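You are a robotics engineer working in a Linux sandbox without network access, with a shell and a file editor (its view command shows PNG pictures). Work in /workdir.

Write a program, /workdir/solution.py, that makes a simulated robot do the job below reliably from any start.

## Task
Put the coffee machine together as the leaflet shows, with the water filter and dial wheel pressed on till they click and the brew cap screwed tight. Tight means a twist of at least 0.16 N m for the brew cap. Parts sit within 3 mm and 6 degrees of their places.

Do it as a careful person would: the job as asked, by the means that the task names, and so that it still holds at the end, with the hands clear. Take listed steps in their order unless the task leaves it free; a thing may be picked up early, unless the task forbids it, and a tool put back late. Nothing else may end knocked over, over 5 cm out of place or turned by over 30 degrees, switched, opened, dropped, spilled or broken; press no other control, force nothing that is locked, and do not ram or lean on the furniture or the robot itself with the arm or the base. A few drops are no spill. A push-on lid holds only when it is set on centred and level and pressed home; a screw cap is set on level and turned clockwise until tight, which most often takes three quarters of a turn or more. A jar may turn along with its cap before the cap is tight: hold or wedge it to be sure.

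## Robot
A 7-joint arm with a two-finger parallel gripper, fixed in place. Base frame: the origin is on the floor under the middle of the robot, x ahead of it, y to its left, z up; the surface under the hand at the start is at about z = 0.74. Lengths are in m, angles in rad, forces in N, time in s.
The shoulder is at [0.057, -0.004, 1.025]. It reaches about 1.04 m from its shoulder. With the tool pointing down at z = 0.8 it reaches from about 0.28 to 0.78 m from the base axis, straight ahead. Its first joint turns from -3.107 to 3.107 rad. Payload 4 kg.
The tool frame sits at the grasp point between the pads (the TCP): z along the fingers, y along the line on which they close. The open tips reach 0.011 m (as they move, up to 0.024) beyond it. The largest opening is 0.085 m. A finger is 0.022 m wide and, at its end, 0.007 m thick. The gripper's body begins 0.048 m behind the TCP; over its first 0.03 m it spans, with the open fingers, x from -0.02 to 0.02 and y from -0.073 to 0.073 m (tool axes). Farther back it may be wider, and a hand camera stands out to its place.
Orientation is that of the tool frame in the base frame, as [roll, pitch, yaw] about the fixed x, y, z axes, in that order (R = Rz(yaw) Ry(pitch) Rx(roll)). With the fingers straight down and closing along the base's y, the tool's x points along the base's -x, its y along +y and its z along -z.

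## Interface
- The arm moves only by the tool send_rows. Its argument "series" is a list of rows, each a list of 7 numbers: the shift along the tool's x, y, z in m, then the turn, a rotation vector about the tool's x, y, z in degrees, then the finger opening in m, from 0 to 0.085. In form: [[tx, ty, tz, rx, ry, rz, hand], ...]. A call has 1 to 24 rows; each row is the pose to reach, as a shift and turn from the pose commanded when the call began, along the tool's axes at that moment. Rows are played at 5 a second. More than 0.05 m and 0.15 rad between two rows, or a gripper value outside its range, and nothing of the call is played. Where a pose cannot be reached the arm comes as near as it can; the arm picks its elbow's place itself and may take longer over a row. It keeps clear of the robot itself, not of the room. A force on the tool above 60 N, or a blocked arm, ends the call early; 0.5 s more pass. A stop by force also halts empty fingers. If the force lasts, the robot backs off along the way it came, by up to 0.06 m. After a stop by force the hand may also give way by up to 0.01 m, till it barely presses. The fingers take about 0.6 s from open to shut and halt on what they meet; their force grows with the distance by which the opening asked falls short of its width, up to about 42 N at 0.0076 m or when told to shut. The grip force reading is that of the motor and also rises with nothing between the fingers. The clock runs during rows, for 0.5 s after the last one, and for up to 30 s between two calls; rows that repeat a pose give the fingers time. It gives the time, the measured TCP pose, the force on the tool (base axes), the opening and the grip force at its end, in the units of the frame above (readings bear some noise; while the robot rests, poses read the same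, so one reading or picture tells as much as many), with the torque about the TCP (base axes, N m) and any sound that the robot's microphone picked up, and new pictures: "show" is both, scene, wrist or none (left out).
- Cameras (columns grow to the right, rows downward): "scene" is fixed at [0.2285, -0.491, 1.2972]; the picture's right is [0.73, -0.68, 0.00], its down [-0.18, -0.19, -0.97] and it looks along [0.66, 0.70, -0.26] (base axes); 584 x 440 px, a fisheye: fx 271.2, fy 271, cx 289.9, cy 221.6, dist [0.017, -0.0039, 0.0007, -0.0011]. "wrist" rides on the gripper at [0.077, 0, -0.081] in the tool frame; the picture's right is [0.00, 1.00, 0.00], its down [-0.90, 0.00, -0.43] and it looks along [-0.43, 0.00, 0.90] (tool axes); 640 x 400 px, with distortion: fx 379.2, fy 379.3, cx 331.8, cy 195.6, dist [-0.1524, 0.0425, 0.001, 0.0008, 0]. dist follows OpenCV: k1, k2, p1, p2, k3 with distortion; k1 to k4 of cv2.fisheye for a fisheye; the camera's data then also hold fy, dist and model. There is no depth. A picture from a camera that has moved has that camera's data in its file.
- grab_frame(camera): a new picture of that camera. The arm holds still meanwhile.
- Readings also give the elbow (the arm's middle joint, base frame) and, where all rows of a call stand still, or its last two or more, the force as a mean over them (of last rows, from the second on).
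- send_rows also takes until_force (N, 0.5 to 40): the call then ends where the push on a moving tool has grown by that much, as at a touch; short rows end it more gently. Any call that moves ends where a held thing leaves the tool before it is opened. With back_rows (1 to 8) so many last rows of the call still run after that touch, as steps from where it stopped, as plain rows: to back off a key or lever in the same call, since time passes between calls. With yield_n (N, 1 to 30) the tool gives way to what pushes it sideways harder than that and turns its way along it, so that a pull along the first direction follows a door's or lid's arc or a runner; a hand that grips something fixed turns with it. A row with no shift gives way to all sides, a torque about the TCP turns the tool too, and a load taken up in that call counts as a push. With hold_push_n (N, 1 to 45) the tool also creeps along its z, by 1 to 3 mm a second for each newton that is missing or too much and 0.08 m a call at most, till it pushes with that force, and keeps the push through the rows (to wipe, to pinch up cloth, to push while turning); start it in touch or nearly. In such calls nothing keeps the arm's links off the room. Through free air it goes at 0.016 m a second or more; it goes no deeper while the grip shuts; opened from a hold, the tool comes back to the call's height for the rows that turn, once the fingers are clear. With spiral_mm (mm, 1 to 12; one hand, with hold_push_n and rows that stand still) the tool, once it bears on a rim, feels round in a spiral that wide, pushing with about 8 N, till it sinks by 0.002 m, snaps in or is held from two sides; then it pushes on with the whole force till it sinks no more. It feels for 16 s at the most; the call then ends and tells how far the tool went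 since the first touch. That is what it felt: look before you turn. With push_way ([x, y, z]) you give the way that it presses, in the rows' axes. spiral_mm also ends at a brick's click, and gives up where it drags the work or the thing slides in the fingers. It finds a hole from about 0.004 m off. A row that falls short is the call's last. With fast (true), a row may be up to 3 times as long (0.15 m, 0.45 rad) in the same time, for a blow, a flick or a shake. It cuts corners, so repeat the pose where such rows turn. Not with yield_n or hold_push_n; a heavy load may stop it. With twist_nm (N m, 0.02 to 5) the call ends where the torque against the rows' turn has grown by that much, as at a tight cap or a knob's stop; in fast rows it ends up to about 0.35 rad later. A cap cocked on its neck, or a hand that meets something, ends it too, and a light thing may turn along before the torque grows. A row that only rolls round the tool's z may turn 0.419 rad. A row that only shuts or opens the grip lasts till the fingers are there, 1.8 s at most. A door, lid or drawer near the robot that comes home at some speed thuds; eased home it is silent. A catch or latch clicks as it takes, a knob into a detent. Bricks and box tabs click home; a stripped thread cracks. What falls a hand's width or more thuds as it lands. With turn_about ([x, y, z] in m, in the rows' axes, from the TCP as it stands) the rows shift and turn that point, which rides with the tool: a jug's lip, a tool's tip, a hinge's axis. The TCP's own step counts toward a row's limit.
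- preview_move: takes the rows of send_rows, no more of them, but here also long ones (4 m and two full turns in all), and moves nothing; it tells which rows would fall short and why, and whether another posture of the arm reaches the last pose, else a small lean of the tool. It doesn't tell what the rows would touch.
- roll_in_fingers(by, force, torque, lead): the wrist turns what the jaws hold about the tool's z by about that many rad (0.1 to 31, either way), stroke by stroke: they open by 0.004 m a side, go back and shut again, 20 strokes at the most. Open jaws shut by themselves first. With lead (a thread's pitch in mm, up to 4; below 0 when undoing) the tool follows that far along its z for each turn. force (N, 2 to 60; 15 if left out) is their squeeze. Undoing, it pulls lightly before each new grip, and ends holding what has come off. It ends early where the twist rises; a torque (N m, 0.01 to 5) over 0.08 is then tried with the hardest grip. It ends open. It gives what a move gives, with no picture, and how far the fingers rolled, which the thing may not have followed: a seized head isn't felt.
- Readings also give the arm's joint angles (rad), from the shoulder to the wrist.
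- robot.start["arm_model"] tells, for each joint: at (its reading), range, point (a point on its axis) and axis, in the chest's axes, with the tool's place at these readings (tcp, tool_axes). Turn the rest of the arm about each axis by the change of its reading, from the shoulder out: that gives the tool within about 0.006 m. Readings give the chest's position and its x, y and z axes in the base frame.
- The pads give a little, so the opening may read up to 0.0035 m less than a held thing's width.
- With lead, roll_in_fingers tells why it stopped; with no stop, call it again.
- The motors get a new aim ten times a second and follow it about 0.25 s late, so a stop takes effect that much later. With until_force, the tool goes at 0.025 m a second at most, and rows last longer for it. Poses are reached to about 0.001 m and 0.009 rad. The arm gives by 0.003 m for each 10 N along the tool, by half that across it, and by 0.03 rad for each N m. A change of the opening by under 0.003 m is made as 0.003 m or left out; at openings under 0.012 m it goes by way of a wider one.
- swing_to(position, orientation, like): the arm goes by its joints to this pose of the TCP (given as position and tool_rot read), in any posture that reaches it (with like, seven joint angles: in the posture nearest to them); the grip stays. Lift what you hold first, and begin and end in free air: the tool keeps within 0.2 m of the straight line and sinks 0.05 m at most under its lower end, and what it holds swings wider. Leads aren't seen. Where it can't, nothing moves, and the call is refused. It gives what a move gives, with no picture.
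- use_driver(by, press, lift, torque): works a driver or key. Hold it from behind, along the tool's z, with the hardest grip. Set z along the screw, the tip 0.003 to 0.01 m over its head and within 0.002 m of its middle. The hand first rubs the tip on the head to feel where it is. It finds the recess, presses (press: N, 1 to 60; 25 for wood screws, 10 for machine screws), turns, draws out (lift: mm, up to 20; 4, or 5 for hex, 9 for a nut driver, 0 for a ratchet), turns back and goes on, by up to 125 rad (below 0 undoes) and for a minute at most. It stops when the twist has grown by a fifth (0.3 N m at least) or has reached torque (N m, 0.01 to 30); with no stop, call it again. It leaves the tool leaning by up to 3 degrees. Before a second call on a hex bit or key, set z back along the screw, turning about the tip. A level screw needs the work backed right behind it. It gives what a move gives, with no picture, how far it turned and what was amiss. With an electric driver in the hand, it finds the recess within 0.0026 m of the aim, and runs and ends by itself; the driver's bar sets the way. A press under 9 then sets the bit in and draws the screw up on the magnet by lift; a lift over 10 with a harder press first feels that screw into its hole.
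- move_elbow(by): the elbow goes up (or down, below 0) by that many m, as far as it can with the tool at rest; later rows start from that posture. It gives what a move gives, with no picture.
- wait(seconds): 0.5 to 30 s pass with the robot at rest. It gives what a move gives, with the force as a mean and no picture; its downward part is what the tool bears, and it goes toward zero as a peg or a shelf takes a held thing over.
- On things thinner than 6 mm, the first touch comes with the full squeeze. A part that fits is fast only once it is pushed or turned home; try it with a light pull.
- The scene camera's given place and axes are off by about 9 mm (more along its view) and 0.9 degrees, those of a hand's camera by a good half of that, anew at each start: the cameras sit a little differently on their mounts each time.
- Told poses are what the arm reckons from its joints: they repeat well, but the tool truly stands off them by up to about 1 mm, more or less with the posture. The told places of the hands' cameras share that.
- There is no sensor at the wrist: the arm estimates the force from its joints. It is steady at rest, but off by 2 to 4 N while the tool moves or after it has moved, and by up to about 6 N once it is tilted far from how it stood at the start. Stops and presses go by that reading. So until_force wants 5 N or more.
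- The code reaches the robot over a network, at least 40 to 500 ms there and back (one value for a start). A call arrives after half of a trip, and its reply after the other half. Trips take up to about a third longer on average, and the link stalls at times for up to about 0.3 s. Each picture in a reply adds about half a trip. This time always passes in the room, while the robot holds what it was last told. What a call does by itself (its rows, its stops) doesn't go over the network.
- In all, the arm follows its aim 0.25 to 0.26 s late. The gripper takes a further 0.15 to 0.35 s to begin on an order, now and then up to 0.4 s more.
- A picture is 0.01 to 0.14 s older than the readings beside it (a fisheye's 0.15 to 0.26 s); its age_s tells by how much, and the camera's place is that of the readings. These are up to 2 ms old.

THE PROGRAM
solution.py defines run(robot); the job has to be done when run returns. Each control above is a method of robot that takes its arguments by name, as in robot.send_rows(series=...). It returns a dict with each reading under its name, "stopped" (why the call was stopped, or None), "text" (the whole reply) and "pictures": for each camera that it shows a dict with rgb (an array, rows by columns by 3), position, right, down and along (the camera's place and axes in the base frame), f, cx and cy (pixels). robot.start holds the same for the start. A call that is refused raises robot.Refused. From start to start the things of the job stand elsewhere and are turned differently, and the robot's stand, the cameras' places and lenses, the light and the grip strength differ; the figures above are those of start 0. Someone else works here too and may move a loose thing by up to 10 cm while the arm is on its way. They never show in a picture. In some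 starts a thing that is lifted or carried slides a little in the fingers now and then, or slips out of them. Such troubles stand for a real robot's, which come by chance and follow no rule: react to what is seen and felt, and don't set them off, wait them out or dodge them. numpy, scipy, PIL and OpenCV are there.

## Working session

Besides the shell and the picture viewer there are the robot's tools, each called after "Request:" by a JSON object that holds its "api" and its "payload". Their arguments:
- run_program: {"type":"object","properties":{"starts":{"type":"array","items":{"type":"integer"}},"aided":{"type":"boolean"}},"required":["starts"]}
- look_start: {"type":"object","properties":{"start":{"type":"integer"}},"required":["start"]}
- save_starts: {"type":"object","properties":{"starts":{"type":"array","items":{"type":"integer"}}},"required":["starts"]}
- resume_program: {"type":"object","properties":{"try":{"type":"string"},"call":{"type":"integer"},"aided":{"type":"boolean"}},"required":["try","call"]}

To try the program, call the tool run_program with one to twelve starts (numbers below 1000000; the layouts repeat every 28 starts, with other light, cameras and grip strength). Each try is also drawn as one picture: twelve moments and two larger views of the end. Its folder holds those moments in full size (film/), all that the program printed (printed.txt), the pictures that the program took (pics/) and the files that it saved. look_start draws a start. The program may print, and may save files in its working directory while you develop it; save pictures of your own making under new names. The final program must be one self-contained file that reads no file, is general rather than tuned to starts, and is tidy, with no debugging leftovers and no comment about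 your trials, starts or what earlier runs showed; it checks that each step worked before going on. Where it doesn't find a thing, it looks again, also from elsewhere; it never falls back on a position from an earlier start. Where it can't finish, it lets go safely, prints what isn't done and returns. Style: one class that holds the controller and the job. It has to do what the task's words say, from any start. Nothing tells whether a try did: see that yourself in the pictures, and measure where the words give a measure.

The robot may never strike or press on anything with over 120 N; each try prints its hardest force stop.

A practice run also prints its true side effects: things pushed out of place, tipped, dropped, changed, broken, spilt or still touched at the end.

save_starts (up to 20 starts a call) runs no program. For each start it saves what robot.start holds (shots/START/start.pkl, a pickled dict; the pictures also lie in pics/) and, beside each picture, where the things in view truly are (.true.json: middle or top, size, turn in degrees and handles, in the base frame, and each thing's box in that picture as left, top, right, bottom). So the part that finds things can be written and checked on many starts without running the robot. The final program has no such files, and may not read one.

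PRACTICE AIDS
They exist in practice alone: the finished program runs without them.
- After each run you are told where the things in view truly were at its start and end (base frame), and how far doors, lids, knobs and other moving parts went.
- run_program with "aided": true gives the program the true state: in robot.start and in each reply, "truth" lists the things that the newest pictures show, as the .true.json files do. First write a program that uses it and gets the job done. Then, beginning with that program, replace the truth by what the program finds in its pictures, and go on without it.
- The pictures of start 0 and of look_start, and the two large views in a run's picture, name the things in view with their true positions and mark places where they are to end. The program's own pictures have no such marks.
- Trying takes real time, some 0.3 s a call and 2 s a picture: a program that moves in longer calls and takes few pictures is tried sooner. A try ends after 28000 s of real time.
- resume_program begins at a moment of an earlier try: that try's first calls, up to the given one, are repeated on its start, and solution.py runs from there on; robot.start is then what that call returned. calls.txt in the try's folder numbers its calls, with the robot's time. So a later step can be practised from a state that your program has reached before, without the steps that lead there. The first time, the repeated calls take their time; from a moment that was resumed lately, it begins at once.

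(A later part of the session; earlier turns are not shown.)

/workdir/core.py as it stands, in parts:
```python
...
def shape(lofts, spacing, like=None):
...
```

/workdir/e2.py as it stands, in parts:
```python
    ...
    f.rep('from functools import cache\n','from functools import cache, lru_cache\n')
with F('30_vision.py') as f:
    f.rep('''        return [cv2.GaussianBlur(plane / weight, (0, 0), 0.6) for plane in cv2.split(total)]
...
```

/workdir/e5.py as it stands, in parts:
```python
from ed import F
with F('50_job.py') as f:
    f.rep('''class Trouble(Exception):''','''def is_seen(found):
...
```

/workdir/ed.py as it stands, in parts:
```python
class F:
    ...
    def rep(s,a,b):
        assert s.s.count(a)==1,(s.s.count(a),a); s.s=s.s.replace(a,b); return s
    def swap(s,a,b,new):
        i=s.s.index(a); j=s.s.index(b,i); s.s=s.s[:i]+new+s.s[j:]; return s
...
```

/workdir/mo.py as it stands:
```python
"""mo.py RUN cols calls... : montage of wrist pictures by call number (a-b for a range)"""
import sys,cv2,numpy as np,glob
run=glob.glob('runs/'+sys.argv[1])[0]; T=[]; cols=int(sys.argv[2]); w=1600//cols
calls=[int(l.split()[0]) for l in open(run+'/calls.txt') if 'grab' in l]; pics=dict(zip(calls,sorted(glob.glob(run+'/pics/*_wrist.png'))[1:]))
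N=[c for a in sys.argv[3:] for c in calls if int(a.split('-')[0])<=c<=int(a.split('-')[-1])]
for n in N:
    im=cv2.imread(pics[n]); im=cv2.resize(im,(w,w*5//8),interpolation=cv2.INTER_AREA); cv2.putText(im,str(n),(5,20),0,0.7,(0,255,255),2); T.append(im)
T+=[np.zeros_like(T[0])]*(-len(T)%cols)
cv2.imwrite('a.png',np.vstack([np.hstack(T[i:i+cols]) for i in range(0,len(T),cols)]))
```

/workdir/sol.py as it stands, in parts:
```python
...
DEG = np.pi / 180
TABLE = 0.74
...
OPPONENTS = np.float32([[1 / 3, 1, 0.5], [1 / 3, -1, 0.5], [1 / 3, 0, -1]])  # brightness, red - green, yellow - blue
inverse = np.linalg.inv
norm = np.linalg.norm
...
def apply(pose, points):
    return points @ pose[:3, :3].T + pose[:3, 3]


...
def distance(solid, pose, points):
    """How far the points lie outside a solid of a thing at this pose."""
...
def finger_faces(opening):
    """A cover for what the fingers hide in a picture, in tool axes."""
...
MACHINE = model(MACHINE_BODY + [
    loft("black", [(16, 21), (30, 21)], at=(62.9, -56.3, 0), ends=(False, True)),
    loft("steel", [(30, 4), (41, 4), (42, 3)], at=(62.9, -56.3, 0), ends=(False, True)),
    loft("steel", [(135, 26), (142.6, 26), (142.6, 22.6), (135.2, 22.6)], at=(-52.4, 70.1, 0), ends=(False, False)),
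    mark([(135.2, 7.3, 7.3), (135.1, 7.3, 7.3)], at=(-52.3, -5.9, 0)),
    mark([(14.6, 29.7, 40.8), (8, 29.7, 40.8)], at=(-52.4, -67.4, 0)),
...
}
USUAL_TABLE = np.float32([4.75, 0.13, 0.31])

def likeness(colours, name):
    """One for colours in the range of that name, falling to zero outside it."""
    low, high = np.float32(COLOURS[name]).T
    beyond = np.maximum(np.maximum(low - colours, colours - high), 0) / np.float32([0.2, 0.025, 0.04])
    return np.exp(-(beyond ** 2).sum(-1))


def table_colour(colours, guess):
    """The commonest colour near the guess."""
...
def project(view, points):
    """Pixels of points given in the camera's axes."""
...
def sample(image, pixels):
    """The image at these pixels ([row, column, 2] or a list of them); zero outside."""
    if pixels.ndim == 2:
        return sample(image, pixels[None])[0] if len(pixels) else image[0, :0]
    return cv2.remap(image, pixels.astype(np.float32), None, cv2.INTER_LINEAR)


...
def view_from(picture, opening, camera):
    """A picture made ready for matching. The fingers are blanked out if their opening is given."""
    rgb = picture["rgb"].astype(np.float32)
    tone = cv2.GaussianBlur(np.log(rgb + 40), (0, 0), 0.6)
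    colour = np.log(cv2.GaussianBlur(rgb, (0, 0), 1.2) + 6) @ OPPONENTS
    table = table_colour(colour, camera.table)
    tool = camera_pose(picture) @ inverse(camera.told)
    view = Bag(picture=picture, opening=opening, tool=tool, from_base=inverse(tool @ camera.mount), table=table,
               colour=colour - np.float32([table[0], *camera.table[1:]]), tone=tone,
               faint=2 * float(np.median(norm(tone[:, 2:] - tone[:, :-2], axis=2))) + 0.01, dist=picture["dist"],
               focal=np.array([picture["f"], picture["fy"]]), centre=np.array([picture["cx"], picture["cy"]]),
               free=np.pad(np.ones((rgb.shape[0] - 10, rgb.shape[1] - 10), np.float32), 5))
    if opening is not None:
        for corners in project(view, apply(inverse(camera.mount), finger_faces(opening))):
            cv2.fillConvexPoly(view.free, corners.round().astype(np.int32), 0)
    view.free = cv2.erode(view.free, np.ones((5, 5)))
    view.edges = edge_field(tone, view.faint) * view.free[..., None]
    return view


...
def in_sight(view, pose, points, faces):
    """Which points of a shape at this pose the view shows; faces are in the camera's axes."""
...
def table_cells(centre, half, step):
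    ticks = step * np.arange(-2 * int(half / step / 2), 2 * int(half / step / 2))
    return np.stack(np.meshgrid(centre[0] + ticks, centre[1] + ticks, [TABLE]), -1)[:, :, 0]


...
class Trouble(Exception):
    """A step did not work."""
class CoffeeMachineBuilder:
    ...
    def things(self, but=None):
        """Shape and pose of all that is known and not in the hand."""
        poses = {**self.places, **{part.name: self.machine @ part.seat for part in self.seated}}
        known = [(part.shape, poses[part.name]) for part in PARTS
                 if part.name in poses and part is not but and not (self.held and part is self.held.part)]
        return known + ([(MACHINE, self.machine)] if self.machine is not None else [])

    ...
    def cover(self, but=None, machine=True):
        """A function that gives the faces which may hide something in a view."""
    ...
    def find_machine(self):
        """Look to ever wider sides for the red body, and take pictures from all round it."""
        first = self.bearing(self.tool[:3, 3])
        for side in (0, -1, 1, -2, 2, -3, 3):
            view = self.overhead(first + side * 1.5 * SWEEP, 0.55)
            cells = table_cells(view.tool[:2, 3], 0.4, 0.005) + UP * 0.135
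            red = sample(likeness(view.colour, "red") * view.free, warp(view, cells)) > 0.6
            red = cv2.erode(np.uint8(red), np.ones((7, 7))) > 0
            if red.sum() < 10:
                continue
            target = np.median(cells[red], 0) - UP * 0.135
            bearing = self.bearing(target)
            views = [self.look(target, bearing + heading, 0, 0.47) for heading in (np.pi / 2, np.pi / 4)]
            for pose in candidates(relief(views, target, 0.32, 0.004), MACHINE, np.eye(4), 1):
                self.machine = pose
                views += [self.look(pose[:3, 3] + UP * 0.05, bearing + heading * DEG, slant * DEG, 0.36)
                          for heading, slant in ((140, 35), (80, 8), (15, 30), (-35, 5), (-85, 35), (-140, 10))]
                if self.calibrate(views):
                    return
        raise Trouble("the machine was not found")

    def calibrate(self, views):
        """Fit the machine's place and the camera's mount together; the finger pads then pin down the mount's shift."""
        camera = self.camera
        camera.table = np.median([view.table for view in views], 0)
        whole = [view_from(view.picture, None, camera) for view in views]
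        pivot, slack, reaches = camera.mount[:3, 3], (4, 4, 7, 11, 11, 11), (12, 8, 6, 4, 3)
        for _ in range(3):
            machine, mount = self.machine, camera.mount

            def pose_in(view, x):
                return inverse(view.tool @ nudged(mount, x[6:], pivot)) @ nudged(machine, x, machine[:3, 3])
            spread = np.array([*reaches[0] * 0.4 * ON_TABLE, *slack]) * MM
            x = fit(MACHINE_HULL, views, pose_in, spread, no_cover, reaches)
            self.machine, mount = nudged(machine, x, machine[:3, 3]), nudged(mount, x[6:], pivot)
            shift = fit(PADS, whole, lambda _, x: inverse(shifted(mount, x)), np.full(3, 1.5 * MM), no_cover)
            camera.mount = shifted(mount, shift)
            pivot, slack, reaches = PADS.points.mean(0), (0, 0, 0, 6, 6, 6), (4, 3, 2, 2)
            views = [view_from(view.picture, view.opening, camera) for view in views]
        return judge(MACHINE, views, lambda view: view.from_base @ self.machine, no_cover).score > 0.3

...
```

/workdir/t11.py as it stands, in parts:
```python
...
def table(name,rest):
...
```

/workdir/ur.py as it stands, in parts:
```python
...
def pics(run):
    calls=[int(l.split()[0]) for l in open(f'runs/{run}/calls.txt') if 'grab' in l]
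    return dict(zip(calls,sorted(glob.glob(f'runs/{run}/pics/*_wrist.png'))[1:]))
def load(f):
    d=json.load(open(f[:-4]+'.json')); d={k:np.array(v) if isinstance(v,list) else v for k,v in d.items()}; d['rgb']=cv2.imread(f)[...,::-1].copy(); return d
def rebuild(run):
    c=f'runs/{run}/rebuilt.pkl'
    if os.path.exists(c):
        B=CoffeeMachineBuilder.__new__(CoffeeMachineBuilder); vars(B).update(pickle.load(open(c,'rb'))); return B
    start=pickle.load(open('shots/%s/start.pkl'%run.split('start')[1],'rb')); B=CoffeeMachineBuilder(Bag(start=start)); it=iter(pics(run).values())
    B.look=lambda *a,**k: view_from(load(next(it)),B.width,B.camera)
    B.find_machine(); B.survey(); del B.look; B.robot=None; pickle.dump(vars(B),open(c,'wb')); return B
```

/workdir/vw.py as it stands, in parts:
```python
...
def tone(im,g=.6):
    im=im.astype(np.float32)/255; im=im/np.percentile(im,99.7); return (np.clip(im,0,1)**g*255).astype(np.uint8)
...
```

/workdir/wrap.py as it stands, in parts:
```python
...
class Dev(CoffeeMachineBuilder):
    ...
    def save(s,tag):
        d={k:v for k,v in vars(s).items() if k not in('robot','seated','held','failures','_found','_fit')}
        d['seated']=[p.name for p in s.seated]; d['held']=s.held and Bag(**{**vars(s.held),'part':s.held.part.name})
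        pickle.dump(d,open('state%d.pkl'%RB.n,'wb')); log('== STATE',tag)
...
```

Request:
{"api": "run_program", "payload": {"starts": [222,203,216,209,199,220]}}

```text
start 222: the program ran to its end; ended at 1119 s after 503 calls; force stops 0; side effects: none; picture: runs/026_start222/film.png
truly, at the start (base frame, m): coffee machine middle [0.446, 0.393, 0.811], turned -43.0 degrees; capsule bin middle [0.362, 0.615, 0.762], turned 141.0 degrees; drip cup middle [0.143, 0.7, 0.756], turned 126.0 degrees; drip grid middle [0.032, 0.59, 0.747], turned -35.0 degrees; water tank middle [0.48, 0.154, 0.797], turned 52.0 degrees; tank lid middle [0.624, 0.187, 0.752], turned 27.0 degrees; brew chamber middle [0.116, 0.509, 0.764], turned 148.0 degrees; coffee capsule middle [0.294, 0.707, 0.755], turned -92.0 degrees; coffee spout middle [0.645, 0.33, 0.756], turned -98.0 degrees; water filter middle [0.563, 0.518, 0.758], turned -34.0 degrees; brew cap middle [0.205, 0.578, 0.766], turned -161.0 degrees; dial wheel middle [0.731, 0.269, 0.749], turned 99.0 degrees
truly, at the end (base frame, m): coffee machine middle [0.446, 0.393, 0.811], turned -43.0 degrees; capsule bin middle [0.414, 0.435, 0.79], turned -43.0 degrees; drip cup middle [0.362, 0.379, 0.763], turned 137.0 degrees; drip grid middle [0.363, 0.379, 0.78], turned -43.0 degrees; water tank middle [0.538, 0.405, 0.804], turned 137.0 degrees; tank lid middle [0.537, 0.405, 0.868], turned -42.0 degrees; coffee spout middle [0.385, 0.403, 0.874], turned -43.0 degrees; water filter middle [0.538, 0.405, 0.801], turned 33.0 degrees; brew cap middle [0.455, 0.479, 0.901], turned 112.0 degrees; dial wheel middle [0.454, 0.309, 0.78], turned -145.0 degrees; leaflet middle [0.477, 0.827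, 0.873], turned -47.0 degrees
water filter: it has slid in the fingers
water filter: it has slid in the fingers
brew chamber: it slipped out of the fingers
The coffee machine is put together.

start 203: the program ran to its end; ended at 385 s after 134 calls; force stops 0; side effects: none; picture: runs/026_start203/film.png
truly, at the start (base frame, m): coffee machine middle [0.4, 0.4, 0.811], turned -35.0 degrees; capsule bin middle [0.071, 0.603, 0.762], turned 89.0 degrees; drip cup middle [0.212, 0.493, 0.756], turned -143.0 degrees; drip grid middle [0.311, 0.625, 0.747], turned -58.0 degrees; water tank middle [0.697, 0.129, 0.797], turned -10.0 degrees; tank lid middle [0.523, 0.053, 0.752], turned -124.0 degrees; brew chamber middle [0.015, 0.745, 0.764], turned -124.0 degrees; coffee capsule middle [0.136, 0.436, 0.755], turned 168.0 degrees; coffee spout middle [0.458, 0.192, 0.756], turned -53.0 degrees; water filter middle [0.619, 0.298, 0.758], turned -171.0 degrees; brew cap middle [0.168, 0.798, 0.766], turned 126.0 degrees; dial wheel middle [0.28, 0.247, 0.749], turned 76.0 degrees
truly, at the end (base frame, m): coffee machine middle [0.4, 0.4, 0.811], turned -35.0 degrees; capsule bin middle [0.071, 0.603, 0.762], turned 89.0 degrees; drip cup middle [0.212, 0.493, 0.756], turned -143.0 degrees; drip grid middle [0.311, 0.625, 0.747], turned -58.0 degrees; water tank middle [0.697, 0.129, 0.797], turned -10.0 degrees; tank lid middle [0.523, 0.053, 0.752], turned -124.0 degrees; brew chamber middle [0.015, 0.745, 0.764], turned -124.0 degrees; coffee capsule middle [0.136, 0.436, 0.755], turned 168.0 degrees; coffee spout middle [0.458, 0.192, 0.756], turned -53.0 degrees; water filter middle [0.619, 0.298, 0.758], turned -171.0 degrees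; brew cap middle [0.168, 0.798, 0.766], turned 126.0 degrees; dial wheel middle [0.28, 0.247, 0.749], turned 76.0 degrees
capsule bin: it is nowhere to be had
Not done: capsule bin, drip cup, drip grid, dial wheel, water tank, water filter, tank lid, brew chamber, coffee capsule, brew cap, coffee spout.

start 216: the program ran to its end; ended at 822 s after 420 calls; force stops 0; side effects: none; picture: runs/026_start216/film.png
truly, at the start (base frame, m): coffee machine middle [0.481, 0.05, 0.811], turned -98.0 degrees; capsule bin middle [0.358, 0.432, 0.762], turned 166.0 degrees; drip cup middle [0.619, 0.239, 0.756], turned -105.0 degrees; drip grid middle [0.407, 0.275, 0.747], turned -138.0 degrees; water tank middle [0.614, -0.366, 0.797], turned -154.0 degrees; tank lid middle [0.513, -0.176, 0.752], turned 46.0 degrees; brew chamber middle [0.488, 0.372, 0.764], turned -62.0 degrees; coffee capsule middle [0.61, 0.358, 0.755], turned 88.0 degrees; coffee spout middle [0.413, -0.368, 0.756], turned -179.0 degrees; water filter middle [0.383, -0.245, 0.758], turned -50.0 degrees; brew cap middle [0.71, 0.007, 0.766], turned 131.0 degrees; dial wheel middle [0.309, 0.049, 0.749], turned 18.0 degrees; leaflet middle [0.861, 0.312, 0.873], turned -89.0 degrees
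truly, at the end (base frame, m): coffee machine middle [0.481, 0.05, 0.811], turned -98.0 degrees; capsule bin middle [0.497, 0.1, 0.79], turned -98.0 degrees; drip cup middle [0.422, 0.111, 0.763], turned 82.0 degrees; drip grid middle [0.422, 0.11, 0.78], turned 82.0 degrees; water tank middle [0.544, -0.019, 0.804], turned -98.0 degrees; tank lid middle [0.544, -0.019, 0.868], turned 82.0 degrees; coffee spout middle [0.455, 0.106, 0.874], turned -98.0 degrees; water filter middle [0.544, -0.019, 0.801], turned 170.0 degrees; brew cap middle [0.557, 0.091, 0.901], turned -56.0 degrees; dial wheel middle [0.417, -0.005, 0.78], turned -49.0 degrees
The coffee machine is put together.

start 209: the program ran to its end; ended at 985 s after 421 calls; force stops 0; side effects: none; picture: runs/026_start209/film.png
truly, at the start (base frame, m): coffee machine middle [0.437, 0.273, 0.811], turned 130.0 degrees; capsule bin middle [0.16, 0.401, 0.762], turned -87.0 degrees; drip cup middle [0.318, 0.427, 0.756], turned -29.0 degrees; drip grid middle [0.241, 0.597, 0.747], turned -134.0 degrees; water tank middle [0.607, 0.153, 0.797], turned 138.0 degrees; tank lid middle [0.728, 0.032, 0.752], turned -69.0 degrees; brew chamber middle [0.198, 0.734, 0.764], turned -147.0 degrees; coffee capsule middle [0.163, 0.521, 0.755], turned 159.0 degrees; coffee spout middle [0.798, 0.229, 0.756], turned 7.0 degrees; water filter middle [0.634, 0.367, 0.758], turned 174.0 degrees; brew cap middle [0.237, 0.477, 0.766], turned 118.0 degrees; dial wheel middle [0.554, 0.037, 0.749], turned 151.0 degrees
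truly, at the end (base frame, m): coffee machine middle [0.437, 0.272, 0.811], turned 130.0 degrees; drip cup middle [0.521, 0.276, 0.763], turned -50.0 degrees; drip grid middle [0.521, 0.276, 0.78], turned -50.0 degrees; water tank middle [0.344, 0.272, 0.804], turned 130.0 degrees; tank lid middle [0.343, 0.272, 0.868], turned 130.0 degrees; coffee spout middle [0.495, 0.254, 0.874], turned 130.0 degrees; water filter middle [0.344, 0.272, 0.801], turned 39.0 degrees; brew cap middle [0.417, 0.188, 0.901], turned -112.0 degrees
The coffee machine is put together.

start 199: the program ran to its end; ended at 1357 s after 452 calls; force stops 0; side effects: none; picture: runs/026_start199/film.png
truly, at the start (base frame, m): coffee machine middle [0.34, 0.408, 0.811], turned -42.0 degrees; capsule bin middle [0.035, 0.515, 0.762], turned 66.0 degrees; drip cup middle [0.173, 0.49, 0.756], turned -18.0 degrees; drip grid middle [0.0, 0.649, 0.747], turned -34.0 degrees; water tank middle [0.603, 0.398, 0.797], turned -150.0 degrees; tank lid middle [0.688, 0.098, 0.752], turned -179.0 degrees; brew chamber middle [0.285, 0.639, 0.764], turned 101.0 degrees; coffee capsule middle [0.239, 0.708, 0.755], turned -166.0 degrees; coffee spout middle [0.473, 0.28, 0.756], turned -112.0 degrees; water filter middle [0.538, 0.218, 0.758], turned -125.0 degrees; brew cap middle [0.134, 0.631, 0.766], turned -26.0 degrees; dial wheel middle [0.619, 0.274, 0.749], turned -9.0 degrees
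truly, at the end (base frame, m): coffee machine middle [0.34, 0.408, 0.811], turned -42.0 degrees; capsule bin middle [0.035, 0.515, 0.762], turned 66.0 degrees; drip cup middle [0.173, 0.49, 0.756], turned -18.0 degrees; drip grid middle [0.0, 0.649, 0.747], turned -34.0 degrees; water tank middle [0.603, 0.398, 0.797], turned -150.0 degrees; tank lid middle [0.688, 0.098, 0.752], turned -179.0 degrees; brew chamber middle [0.285, 0.639, 0.764], turned 101.0 degrees; coffee capsule middle [0.239, 0.708, 0.755], turned -166.0 degrees; coffee spout middle [0.473, 0.28, 0.756], turned -112.0 degrees; water filter middle [0.538, 0.218, 0.758], turned -125.0 degrees; brew cap middle [0.134, 0.631, 0.766], turned -26.0 degrees; dial wheel middle [0.619, 0.274, 0.749], turned -9.0 degrees
capsule bin: it is no longer where it was
capsule bin: it is no longer where it was
capsule bin: it is no longer where it was
capsule bin: it is no longer where it was
capsule bin: it is no longer where it was
capsule bin: it is no longer where it was
capsule bin: it is nowhere to be had
Not done: capsule bin, drip cup, drip grid, dial wheel, water tank, water filter, tank lid, brew chamber, coffee capsule, brew cap, coffee spout.

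start 220: the program ran to its end; ended at 1302 s after 526 calls; force stops 0; side effects: none; picture: runs/026_start220/film.png
truly, at the start (base frame, m): coffee machine middle [0.507, -0.044, 0.811], turned 1.0 degrees; capsule bin middle [0.486, 0.169, 0.762], turned -70.0 degrees; drip cup middle [0.614, 0.192, 0.756], turned 78.0 degrees; drip grid middle [0.557, 0.401, 0.747], turned 139.0 degrees; water tank middle [0.378, -0.235, 0.797], turned 39.0 degrees; tank lid middle [0.578, -0.262, 0.752], turned 157.0 degrees; brew chamber middle [0.405, 0.395, 0.764], turned 8.0 degrees; coffee capsule middle [0.348, 0.286, 0.755], turned 3.0 degrees; coffee spout middle [0.384, -0.388, 0.756], turned -112.0 degrees; water filter middle [0.598, -0.412, 0.758], turned 89.0 degrees; brew cap middle [0.683, -0.023, 0.766], turned -3.0 degrees; dial wheel middle [0.339, 0.007, 0.749], turned 107.0 degrees
truly, at the end (base frame, m): coffee machine middle [0.507, -0.044, 0.811], turned 1.0 degrees; drip grid middle [0.457, -0.112, 0.78], turned 2.0 degrees; water tank middle [0.564, 0.029, 0.804], turned -178.0 degrees; tank lid middle [0.565, 0.029, 0.868], turned -178.0 degrees; coffee spout middle [0.456, -0.079, 0.874], turned 1.0 degrees; water filter middle [0.564, 0.029, 0.801], turned 106.0 degrees; brew cap middle [0.453, 0.025, 0.901], turned 105.0 degrees; dial wheel middle [0.571, -0.099, 0.78], turned 78.0 degrees
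water tank: it is no longer where it was
water tank: it has slid in the fingers
tank lid: it slipped out of the fingers
The coffee machine is put together.
```

```bash
cd /workdir; cat ur.py; cut -c1-110 runs/026_start203/calls.txt | head -50; python3 mo.py 026_start203 5 1-50
```

```text
"""offline access to an unaided run: rebuilds machine, mount, ground and survey from its pictures"""
import sys,glob,json,pickle,os,cv2,numpy as np
from sol import *
P={p.name:p for p in PARTS}
def pics(run):
    calls=[int(l.split()[0]) for l in open(f'runs/{run}/calls.txt') if 'grab' in l]
    return dict(zip(calls,sorted(glob.glob(f'runs/{run}/pics/*_wrist.png'))[1:]))
def load(f):
    d=json.load(open(f[:-4]+'.json')); d={k:np.array(v) if isinstance(v,list) else v for k,v in d.items()}; d['rgb']=cv2.imread(f)[...,::-1].copy(); return d
def rebuild(run):
    c=f'runs/{run}/rebuilt.pkl'
    if os.path.exists(c):
        B=CoffeeMachineBuilder.__new__(CoffeeMachineBuilder); vars(B).update(pickle.load(open(c,'rb'))); return B
    start=pickle.load(open('shots/%s/start.pkl'%run.split('start')[1],'rb')); B=CoffeeMachineBuilder(Bag(start=start)); it=iter(pics(run).values())
    B.look=lambda *a,**k: view_from(load(next(it)),B.width,B.camera)
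    B.find_machine(); B.survey(); del B.look; B.robot=None; pickle.dump(vars(B),open(c,'wb')); return B
1 2.5 s swing_to
2 2.7 s grab_frame
3 6.4 s send_rows
4 6.6 s grab_frame
5 9.7 s send_rows
6 9.8 s grab_frame
7 13.1 s swing_to
8 13.3 s grab_frame
9 17.9 s swing_to
10 18.1 s grab_frame
11 20.8 s swing_to
12 21.0 s grab_frame
13 25.8 s swing_to
14 26.1 s grab_frame
15 30.0 s swing_to
16 30.2 s grab_frame
17 33.2 s swing_to
18 33.4 s grab_frame
19 38.2 s swing_to
20 38.4 s grab_frame
21 47.3 s swing_to
22 54.0 s swing_to
23 54.2 s grab_frame
24 57.1 s send_rows
25 57.3 s grab_frame
26 60.2 s send_rows
27 60.4 s grab_frame
28 63.2 s send_rows
29 63.5 s grab_frame
30 66.3 s send_rows
31 66.5 s grab_frame
32 69.4 s send_rows
33 69.6 s grab_frame
34 72.5 s send_rows
35 72.7 s grab_frame
36 75.5 s send_rows
37 75.7 s grab_frame
38 86.0 s swing_to
39 86.2 s grab_frame
40 91.6 s swing_to
41 91.8 s grab_frame
42 97.2 s swing_to
43 97.3 s grab_frame
44 122.6 s swing_to
45 127.6 s swing_to
46 127.8 s grab_frame
47 130.7 s send_rows
48 130.9 s grab_frame
49 133.7 s send_rows
50 133.9 s grab_frame
```

View /workdir/a.png

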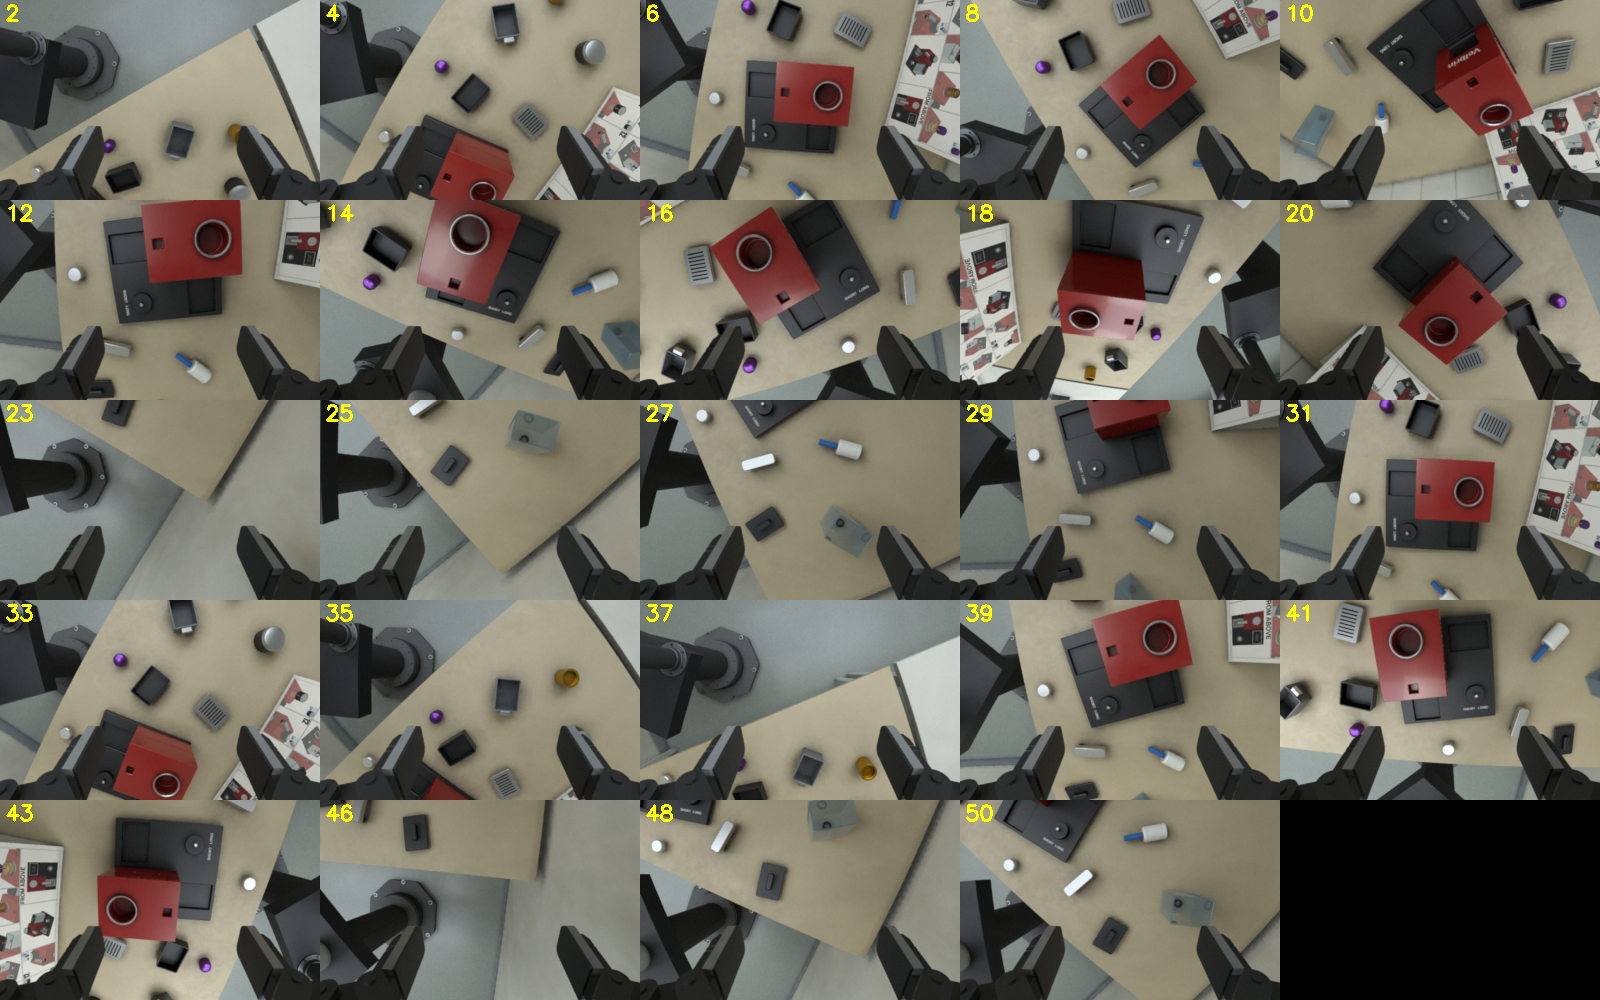

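Request:
{"api": "save_starts", "payload": {"starts": [203,199]}}

```text
shots/203: start.pkl, pics/000_scene.true.json, pics/000_wrist.true.json
shots/199: start.pkl, pics/000_scene.true.json, pics/000_wrist.true.json
```

```bash
cd /workdir; cat > t22.py <<'EOF'
from ur import *
T=[]
for run in sys.argv[1:]:
    B=rebuild(run); print(run,'table',np.round(B.camera.table,3),'usual',USUAL_TABLE,'machine',np.round(B.machine[:3,3],3),round(np.arctan2(B.machine[1,0],B.machine[0,0])/DEG),'found',list(B.places),'table cells',(B.ground.inside>0).sum())
    pp=pics(run)
    for n in list(pp)[:18]:
        v=view_from(load(pp[n]),.085,B.camera); print('  ',n,np.round(v.table,3),'share %.2f'%(likeness(v.colour,'table')>.4).mean())
    im=np.uint8(np.clip(B.ground.hill/.28*255,0,255)); im=cv2.cvtColor(im,cv2.COLOR_GRAY2BGR); im[B.ground.inside>0,1]=120
    for sh,po in B.things():
        for q in ((apply(po,sh.skin)-B.ground.cells[0,0])[:,:2]/.005).astype(int): im[q[1],q[0]]=(0,0,255)
    T.append(cv2.resize(im[::-1],None,fx=2,fy=2,interpolation=0))
cv2.imwrite('b.png',np.hstack(T))
EOF
OMP_NUM_THREADS=1 timeout 500 python3 t22.py 026_start203 026_start199; python3 mo.py 026_start199 5 1-50
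```

```text
026_start203 table [4.75 0.13 0.31] usual [4.75 0.13 0.31] machine [0.402 0.399 0.74 ] -35 found [] table cells 2807
   2 [4.75 0.13 0.31] share 0.00
   4 [4.75 0.13 0.31] share 0.00
   6 [4.75 0.13 0.31] share 0.00
   8 [4.75 0.13 0.31] share 0.00
   10 [4.75 0.13 0.31] share 0.00
   12 [4.75 0.13 0.31] share 0.00
   14 [4.75 0.13 0.31] share 0.00
   16 [4.75 0.13 0.31] share 0.00
   18 [4.75 0.13 0.31] share 0.00
   20 [4.75 0.13 0.31] share 0.00
   23 [4.75 0.13 0.31] share 0.00
   25 [4.75 0.13 0.31] share 0.00
   27 [4.75 0.13 0.31] share 0.00
   29 [4.75 0.13 0.31] share 0.00
   31 [4.75 0.13 0.31] share 0.00
   33 [4.75 0.13 0.31] share 0.00
   35 [4.75 0.13 0.31] share 0.00
   37 [4.75 0.13 0.31] share 0.00
026_start199 table [4.774 0.129 0.253] usual [4.75 0.13 0.31] machine [0.341 0.408 0.74 ] -42 found ['drip grid', 'coffee spout', 'dial wheel', 'brew cap'] table cells 33499
   2 [4.987 0.14  0.267] share 0.26
   4 [4.847 0.14  0.266] share 0.27
   6 [4.779 0.084 0.225] share 0.27
   8 [4.836 0.137 0.271] share 0.20
   10 [4.579 0.089 0.234] share 0.28
   12 [4.726 0.078 0.227] share 0.23
   14 [4.694 0.084 0.229] share 0.20
   16 [4.971 0.119 0.236] share 0.31
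   18 [4.753 0.088 0.224] share 0.23
   21 [4.673 0.156 0.321] share 0.57
   23 [4.558 0.086 0.231] share 0.32
   25 [4.522 0.084 0.235] share 0.22
   27 [4.502 0.086 0.235] share 0.29
   29 [4.896 0.141 0.268] share 0.27
   31 [4.753 0.091 0.224] share 0.23
   33 [4.836 0.092 0.225] share 0.33
   35 [4.704 0.089 0.228] share 0.62
   37 [4.547 0.086 0.231] share 0.28
```

View /workdir/a.png

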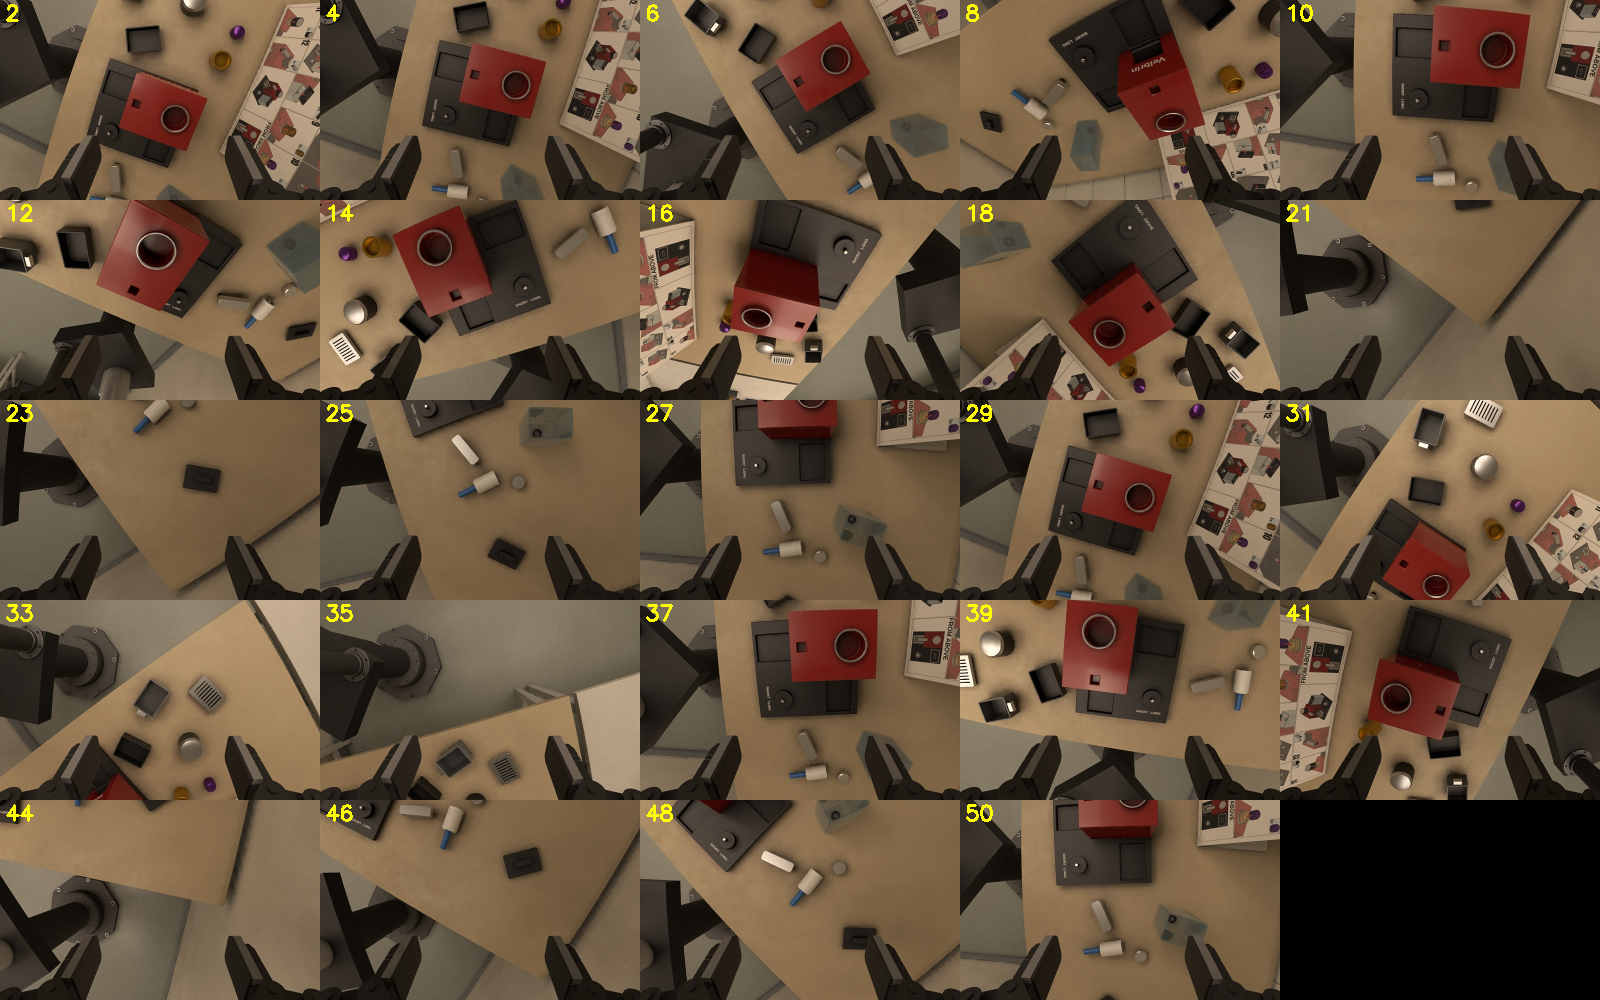

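Request:
{"api": "save_starts", "payload": {"starts": [1001,2502,3303,4104,5605,6406,7207,8708,9509,10310,21111,32612,43413,54214,65715,76516,87317,98818,109619,210420]}}

```text
shots/1001: start.pkl, pics/000_scene.true.json, pics/000_wrist.true.json
shots/2502: start.pkl, pics/000_scene.true.json, pics/000_wrist.true.json
shots/3303: start.pkl, pics/000_scene.true.json, pics/000_wrist.true.json
shots/4104: start.pkl, pics/000_scene.true.json, pics/000_wrist.true.json
shots/5605: start.pkl, pics/000_scene.true.json, pics/000_wrist.true.json
shots/6406: start.pkl, pics/000_scene.true.json, pics/000_wrist.true.json
shots/7207: start.pkl, pics/000_scene.true.json, pics/000_wrist.true.json
shots/8708: start.pkl, pics/000_scene.true.json, pics/000_wrist.true.json
shots/9509: start.pkl, pics/000_scene.true.json, pics/000_wrist.true.json
shots/10310: start.pkl, pics/000_scene.true.json, pics/000_wrist.true.json
shots/21111: start.pkl, pics/000_scene.true.json, pics/000_wrist.true.json
shots/32612: start.pkl, pics/000_scene.true.json, pics/000_wrist.true.json
shots/43413: start.pkl, pics/000_scene.true.json, pics/000_wrist.true.json
shots/54214: start.pkl, pics/000_scene.true.json, pics/000_wrist.true.json
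shots/65715: start.pkl, pics/000_scene.true.json, pics/000_wrist.true.json
shots/76516: start.pkl, pics/000_scene.true.json, pics/000_wrist.true.json
shots/87317: start.pkl, pics/000_scene.true.json, pics/000_wrist.true.json
shots/98818: start.pkl, pics/000_scene.true.json, pics/000_wrist.true.json
shots/109619: start.pkl, pics/000_scene.true.json, pics/000_wrist.true.json
shots/210420: start.pkl, pics/000_scene.true.json, pics/000_wrist.true.json
```

Request:
{"api": "save_starts", "payload": {"starts": [311221,412722,513523,614324,715825,816626,917427,300,301,302,303,304,305,306,307,308,309,310,311,312]}}

```text
shots/311221: start.pkl, pics/000_scene.true.json, pics/000_wrist.true.json
shots/412722: start.pkl, pics/000_scene.true.json, pics/000_wrist.true.json
shots/513523: start.pkl, pics/000_scene.true.json, pics/000_wrist.true.json
shots/614324: start.pkl, pics/000_scene.true.json, pics/000_wrist.true.json
shots/715825: start.pkl, pics/000_scene.true.json, pics/000_wrist.true.json
shots/816626: start.pkl, pics/000_scene.true.json, pics/000_wrist.true.json
shots/917427: start.pkl, pics/000_scene.true.json, pics/000_wrist.true.json
shots/300: start.pkl, pics/000_scene.true.json, pics/000_wrist.true.json
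shots/301: start.pkl, pics/000_scene.true.json, pics/000_wrist.true.json
shots/302: start.pkl, pics/000_scene.true.json, pics/000_wrist.true.json
shots/303: start.pkl, pics/000_scene.true.json, pics/000_wrist.true.json
shots/304: start.pkl, pics/000_scene.true.json, pics/000_wrist.true.json
shots/305: start.pkl, pics/000_scene.true.json, pics/000_wrist.true.json
shots/306: start.pkl, pics/000_scene.true.json, pics/000_wrist.true.json
shots/307: start.pkl, pics/000_scene.true.json, pics/000_wrist.true.json
shots/308: start.pkl, pics/000_scene.true.json, pics/000_wrist.true.json
shots/309: start.pkl, pics/000_scene.true.json, pics/000_wrist.true.json
shots/310: start.pkl, pics/000_scene.true.json, pics/000_wrist.true.json
shots/311: start.pkl, pics/000_scene.true.json, pics/000_wrist.true.json
shots/312: start.pkl, pics/000_scene.true.json, pics/000_wrist.true.json
```

Request:
{"api": "save_starts", "payload": {"starts": [313,314,315,316,317,318,319,320,321,322,323,324,325,326,327,328,329,330,331,332]}}

```text
shots/313: start.pkl, pics/000_scene.true.json, pics/000_wrist.true.json
shots/314: start.pkl, pics/000_scene.true.json, pics/000_wrist.true.json
shots/315: start.pkl, pics/000_scene.true.json, pics/000_wrist.true.json
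shots/316: start.pkl, pics/000_scene.true.json, pics/000_wrist.true.json
shots/317: start.pkl, pics/000_scene.true.json, pics/000_wrist.true.json
shots/318: start.pkl, pics/000_scene.true.json, pics/000_wrist.true.json
shots/319: start.pkl, pics/000_scene.true.json, pics/000_wrist.true.json
shots/320: start.pkl, pics/000_scene.true.json, pics/000_wrist.true.json
shots/321: start.pkl, pics/000_scene.true.json, pics/000_wrist.true.json
shots/322: start.pkl, pics/000_scene.true.json, pics/000_wrist.true.json
shots/323: start.pkl, pics/000_scene.true.json, pics/000_wrist.true.json
shots/324: start.pkl, pics/000_scene.true.json, pics/000_wrist.true.json
shots/325: start.pkl, pics/000_scene.true.json, pics/000_wrist.true.json
shots/326: start.pkl, pics/000_scene.true.json, pics/000_wrist.true.json
shots/327: start.pkl, pics/000_scene.true.json, pics/000_wrist.true.json
shots/328: start.pkl, pics/000_scene.true.json, pics/000_wrist.true.json
shots/329: start.pkl, pics/000_scene.true.json, pics/000_wrist.true.json
shots/330: start.pkl, pics/000_scene.true.json, pics/000_wrist.true.json
shots/331: start.pkl, pics/000_scene.true.json, pics/000_wrist.true.json
shots/332: start.pkl, pics/000_scene.true.json, pics/000_wrist.true.json
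```

Request:
{"api": "save_starts", "payload": {"starts": [333,334,335,336,337,338,339,340,341,342,343,344,345,346,347,348,222,216,209,220]}}

```text
shots/333: start.pkl, pics/000_scene.true.json, pics/000_wrist.true.json
shots/334: start.pkl, pics/000_scene.true.json, pics/000_wrist.true.json
shots/335: start.pkl, pics/000_scene.true.json, pics/000_wrist.true.json
shots/336: start.pkl, pics/000_scene.true.json, pics/000_wrist.true.json
shots/337: start.pkl, pics/000_scene.true.json, pics/000_wrist.true.json
shots/338: start.pkl, pics/000_scene.true.json, pics/000_wrist.true.json
shots/339: start.pkl, pics/000_scene.true.json, pics/000_wrist.true.json
shots/340: start.pkl, pics/000_scene.true.json, pics/000_wrist.true.json
shots/341: start.pkl, pics/000_scene.true.json, pics/000_wrist.true.json
shots/342: start.pkl, pics/000_scene.true.json, pics/000_wrist.true.json
shots/343: start.pkl, pics/000_scene.true.json, pics/000_wrist.true.json
shots/344: start.pkl, pics/000_scene.true.json, pics/000_wrist.true.json
shots/345: start.pkl, pics/000_scene.true.json, pics/000_wrist.true.json
shots/346: start.pkl, pics/000_scene.true.json, pics/000_wrist.true.json
shots/347: start.pkl, pics/000_scene.true.json, pics/000_wrist.true.json
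shots/348: start.pkl, pics/000_scene.true.json, pics/000_wrist.true.json
shots/222: start.pkl, pics/000_scene.true.json, pics/000_wrist.true.json
shots/216: start.pkl, pics/000_scene.true.json, pics/000_wrist.true.json
shots/209: start.pkl, pics/000_scene.true.json, pics/000_wrist.true.json
shots/220: start.pkl, pics/000_scene.true.json, pics/000_wrist.true.json
```

```bash
cd /workdir; cat > cast.py <<'EOF'
from sol import *
import pickle,glob,sys
R=[]
for d in sorted(glob.glob('shots/*'),key=lambda s:int(s.split('/')[1])):
    k=int(d.split('/')[1]); s=pickle.load(open(d+'/start.pkl','rb')); B=CoffeeMachineBuilder(Bag(start=s)); p=s['pictures']['wrist']
    v=view_from(p,.085,B.camera); col=np.log(cv2.GaussianBlur(p['rgb'].astype(np.float32),(0,0),1.2)+6)@OPPONENTS
    m=np.zeros(v.free.shape,np.uint8)
    for c in project(v,apply(inverse(B.camera.mount),finger_faces(.085))): cv2.fillConvexPoly(m,c.round().astype(np.int32),1)
    m=cv2.erode(m,np.ones((21,21)))>0; fing=np.median(col[m],0)
    # table: points between the parts, by the true places
    T=__import__('json').load(open(d+'/pics/000_scene.true.json')); T=T if isinstance(T,list) else T.get('things',T)
    C=np.array([t['centre'][:2] for t in T if t['name']!='leaflet']); dice=np.random.default_rng(0); pts=dice.dirichlet(np.ones(len(C))*.15,3000)@C
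    mc=[t['centre'][:2] for t in T if t['name']=='coffee machine']; pts=pts[(KDTree(C).query(pts)[0]>.05)&(norm(pts-(mc[0] if mc else 9),axis=1)>.18)]
    q=apply(v.from_base,np.c_[pts,np.full(len(pts),TABLE)]); px=project(v,q); ok=(sample(v.free,px)>.9)&(np.abs(q[:,:2]/q[:,2:]).max(1)<1)
    tab=np.median(sample(col,px[ok]),0) if ok.sum()>20 else np.full(3,np.nan)
    g=v.tone.mean(2); x=np.hypot(cv2.Sobel(g,-1,1,0),cv2.Sobel(g,-1,0,1)); sharp=np.median((x/(cv2.GaussianBlur(x,(0,0),2)+1e-6))[(x>np.percentile(x,98))&(x==cv2.dilate(x,np.ones((3,3))))])
    R.append((k,*fing,*tab,v.faint,sharp,p['f'],(p['rgb']>250).any(2).mean(),*p['rgb'].shape[:2]))
R=np.array(R); np.save('cast.npy',R); np.set_printoptions(suppress=True,linewidth=200,precision=3)
names='k fb frg fyb tb trg tyb faint sharp f sat h w'.split()
for lab,S in (('<=56',R[R[:,0]<=56]),('>56',R[R[:,0]>56])):
    print(lab,len(S))
    for j in range(1,len(names)): print('  ',names[j],np.nanpercentile(S[:,j],(0,5,25,50,75,95,100)))
for j in (2,3,4,7,8,10): o=np.argsort(np.nan_to_num(R[:,j],nan=np.nanmedian(R[:,j]))); print(names[j],[(int(R[i,0]),round(R[i,j],3)) for i in (*o[:4],*o[-4:])])
print(R[np.isin(R[:,0],(199,203))])
EOF
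OMP_NUM_THREADS=1 timeout 500 python3 cast.py | sed 's/np.float64//g'
```

```text
<=56 44
   fb [3.248 3.365 3.608 3.73  3.907 4.382 4.556]
   frg [-0.05   0.023  0.05   0.075  0.089  0.119  0.131]
   fyb [0.038 0.08  0.133 0.173 0.21  0.253 0.268]
   tb [4.52  4.569 4.74  4.821 4.928 5.033 5.11 ]
   trg [0.028 0.086 0.112 0.138 0.158 0.177 0.19 ]
   tyb [0.203 0.26  0.298 0.327 0.366 0.386 0.398]
   faint [0.026 0.029 0.035 0.044 0.051 0.065 0.07 ]
   sharp [1.793 1.892 2.033 2.1   2.2   2.307 2.323]
   f [379.2 379.2 379.2 379.2 379.2 379.2 379.2]
   sat [0.    0.    0.    0.    0.    0.002 0.005]
   h [400. 400. 400. 400. 400. 400. 400.]
   w [640. 640. 640. 640. 640. 640. 640.]
>56 82
   fb [3.172 3.334 3.56  3.695 3.848 4.641 4.766]
   frg [-0.032  0.021  0.054  0.069  0.095  0.141  0.167]
   fyb [-0.004  0.091  0.135  0.173  0.215  0.272  0.3  ]
   tb [4.326 4.616 4.779 4.855 4.95  5.053 5.168]
   trg [0.037 0.087 0.116 0.13  0.153 0.2   0.224]
   tyb [0.189 0.254 0.302 0.331 0.358 0.42  0.441]
   faint [0.029 0.031 0.035 0.04  0.052 0.067 0.076]
   sharp [1.806 1.827 2.002 2.091 2.189 2.287 2.357]
   f [379.2 379.2 379.2 379.2 379.2 379.2 379.2]
   sat [0.    0.    0.    0.    0.    0.002 0.067]
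   h [400. 400. 400. 400. 400. 400. 400.]
   w [640. 640. 640. 640. 640. 640. 640.]
frg [(45, (-0.05)), (16, (-0.039)), (203, (-0.032)), (320, (-0.028)), (318, (0.144)), (199, (0.15)), (21111, (0.156)), (333, (0.167))]
fyb [(203, (-0.004)), (16, (0.038)), (338, (0.067)), (45, (0.069)), (199, (0.279)), (312, (0.288)), (308, (0.29)), (335, (0.3))]
tb [(209, (4.326)), (314, (4.515)), (48, (4.52)), (24, (4.543)), (317, (5.092)), (9, (5.11)), (300, (5.132)), (307, (5.168))]
faint [(3, (0.026)), (23, (0.028)), (8, (0.029)), (45, (0.029)), (337, (0.072)), (339, (0.073)), (346, (0.073)), (332, (0.076))]
sharp [(0, (1.793)), (87317, (1.806)), (21111, (1.812)), (302, (1.813)), (216, (2.318)), (7, (2.323)), (301, (2.354)), (304, (2.357))]
sat [(0, (0.0)), (1, (0.0)), (2, (0.0)), (7, (0.0)), (16, (0.005)), (5605, (0.006)), (300, (0.041)), (307, (0.067))]
[[199.      3.578   0.15    0.279   4.677   0.215   0.441   0.049   2.317 379.2     0.    400.    640.   ]
 [203.      3.787  -0.032  -0.004   5.001   0.05    0.189   0.043   1.87  379.2     0.    400.    640.   ]]
```

```bash
cd /workdir; cat > e6.py <<'EOF'
from ed import F
with F('50_job.py') as f:
    f.rep('''                if self.calibrate(views):
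                    return
        raise Trouble("the machine was not found")
''','''                if self.calibrate(views):
                    return
                self.camera.mount, self.camera.table = self.camera.told, USUAL_TABLE
        raise Trouble("the machine was not found")

    def measure_table(self, views):
        """Take the table's colour in this light from a band round the machine."""
        cells, colours = table_cells(self.machine[:2, 3], 0.25, 0.01).reshape(-1, 3), []
        band = cells[np.abs(distance(MACHINE.solids[0], self.machine, cells) - 0.07) < 0.04]
        for view in views:
            shown = band[in_sight(view, view.from_base, band, self.cover()(view))]
            colours += list(sample(view.colour, project(view, apply(view.from_base, shown))) + view.zero)
        if colours:
            self.camera.table = np.median([table_colour(view.colour + view.zero, np.median(colours, 0))
                                           for view in views], 0)
''')
    f.rep('''        camera = self.camera
        camera.table = np.median([view.table for view in views], 0)
''','''        self.measure_table(views)
        camera = self.camera
''')
with F('30_vision.py') as f:
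    f.rep('''    table = table_colour(colour, camera.table)
''','''    zero = np.float32([table_colour(colour, camera.table)[0], *camera.table[1:]])
''')
    f.swap('''    view = Bag(picture=picture''','''               faint=''','''    view = Bag(picture=picture, opening=opening, tool=tool, from_base=inverse(tool @ camera.mount),
               zero=zero, colour=colour - zero, tone=tone,
''')
    f.rep("USUAL_TABLE = np.float32([4.75, 0.13, 0.31])","USUAL_TABLE = np.float32([4.8, 0.13, 0.32])  # serves only until the machine is found")
EOF
python3 e6.py; python3 build.py; grep -n 'view.table\|\.{121,\}' sol.py; rm runs/026*/rebuilt.pkl; sed -i 's/v.table/v.zero/' t22.py; OMP_NUM_THREADS=1 timeout 500 python3 t22.py 026_start203 026_start199 | grep -v '^   '
```

```text
026_start203 table [4.944 0.049 0.202] usual [4.8  0.13 0.32] machine [0.402 0.399 0.74 ] -35 found ['coffee capsule', 'coffee spout', 'drip cup', 'drip grid', 'tank lid', 'dial wheel', 'brew cap', 'water filter', 'brew chamber', 'capsule bin', 'water tank'] table cells 29808
026_start199 table [4.673 0.214 0.443] usual [4.8  0.13 0.32] machine [0.341 0.408 0.74 ] -42 found ['tank lid', 'coffee capsule', 'drip grid', 'drip cup', 'coffee spout', 'water filter', 'dial wheel', 'brew cap', 'brew chamber', 'capsule bin', 'water tank'] table cells 29398
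```

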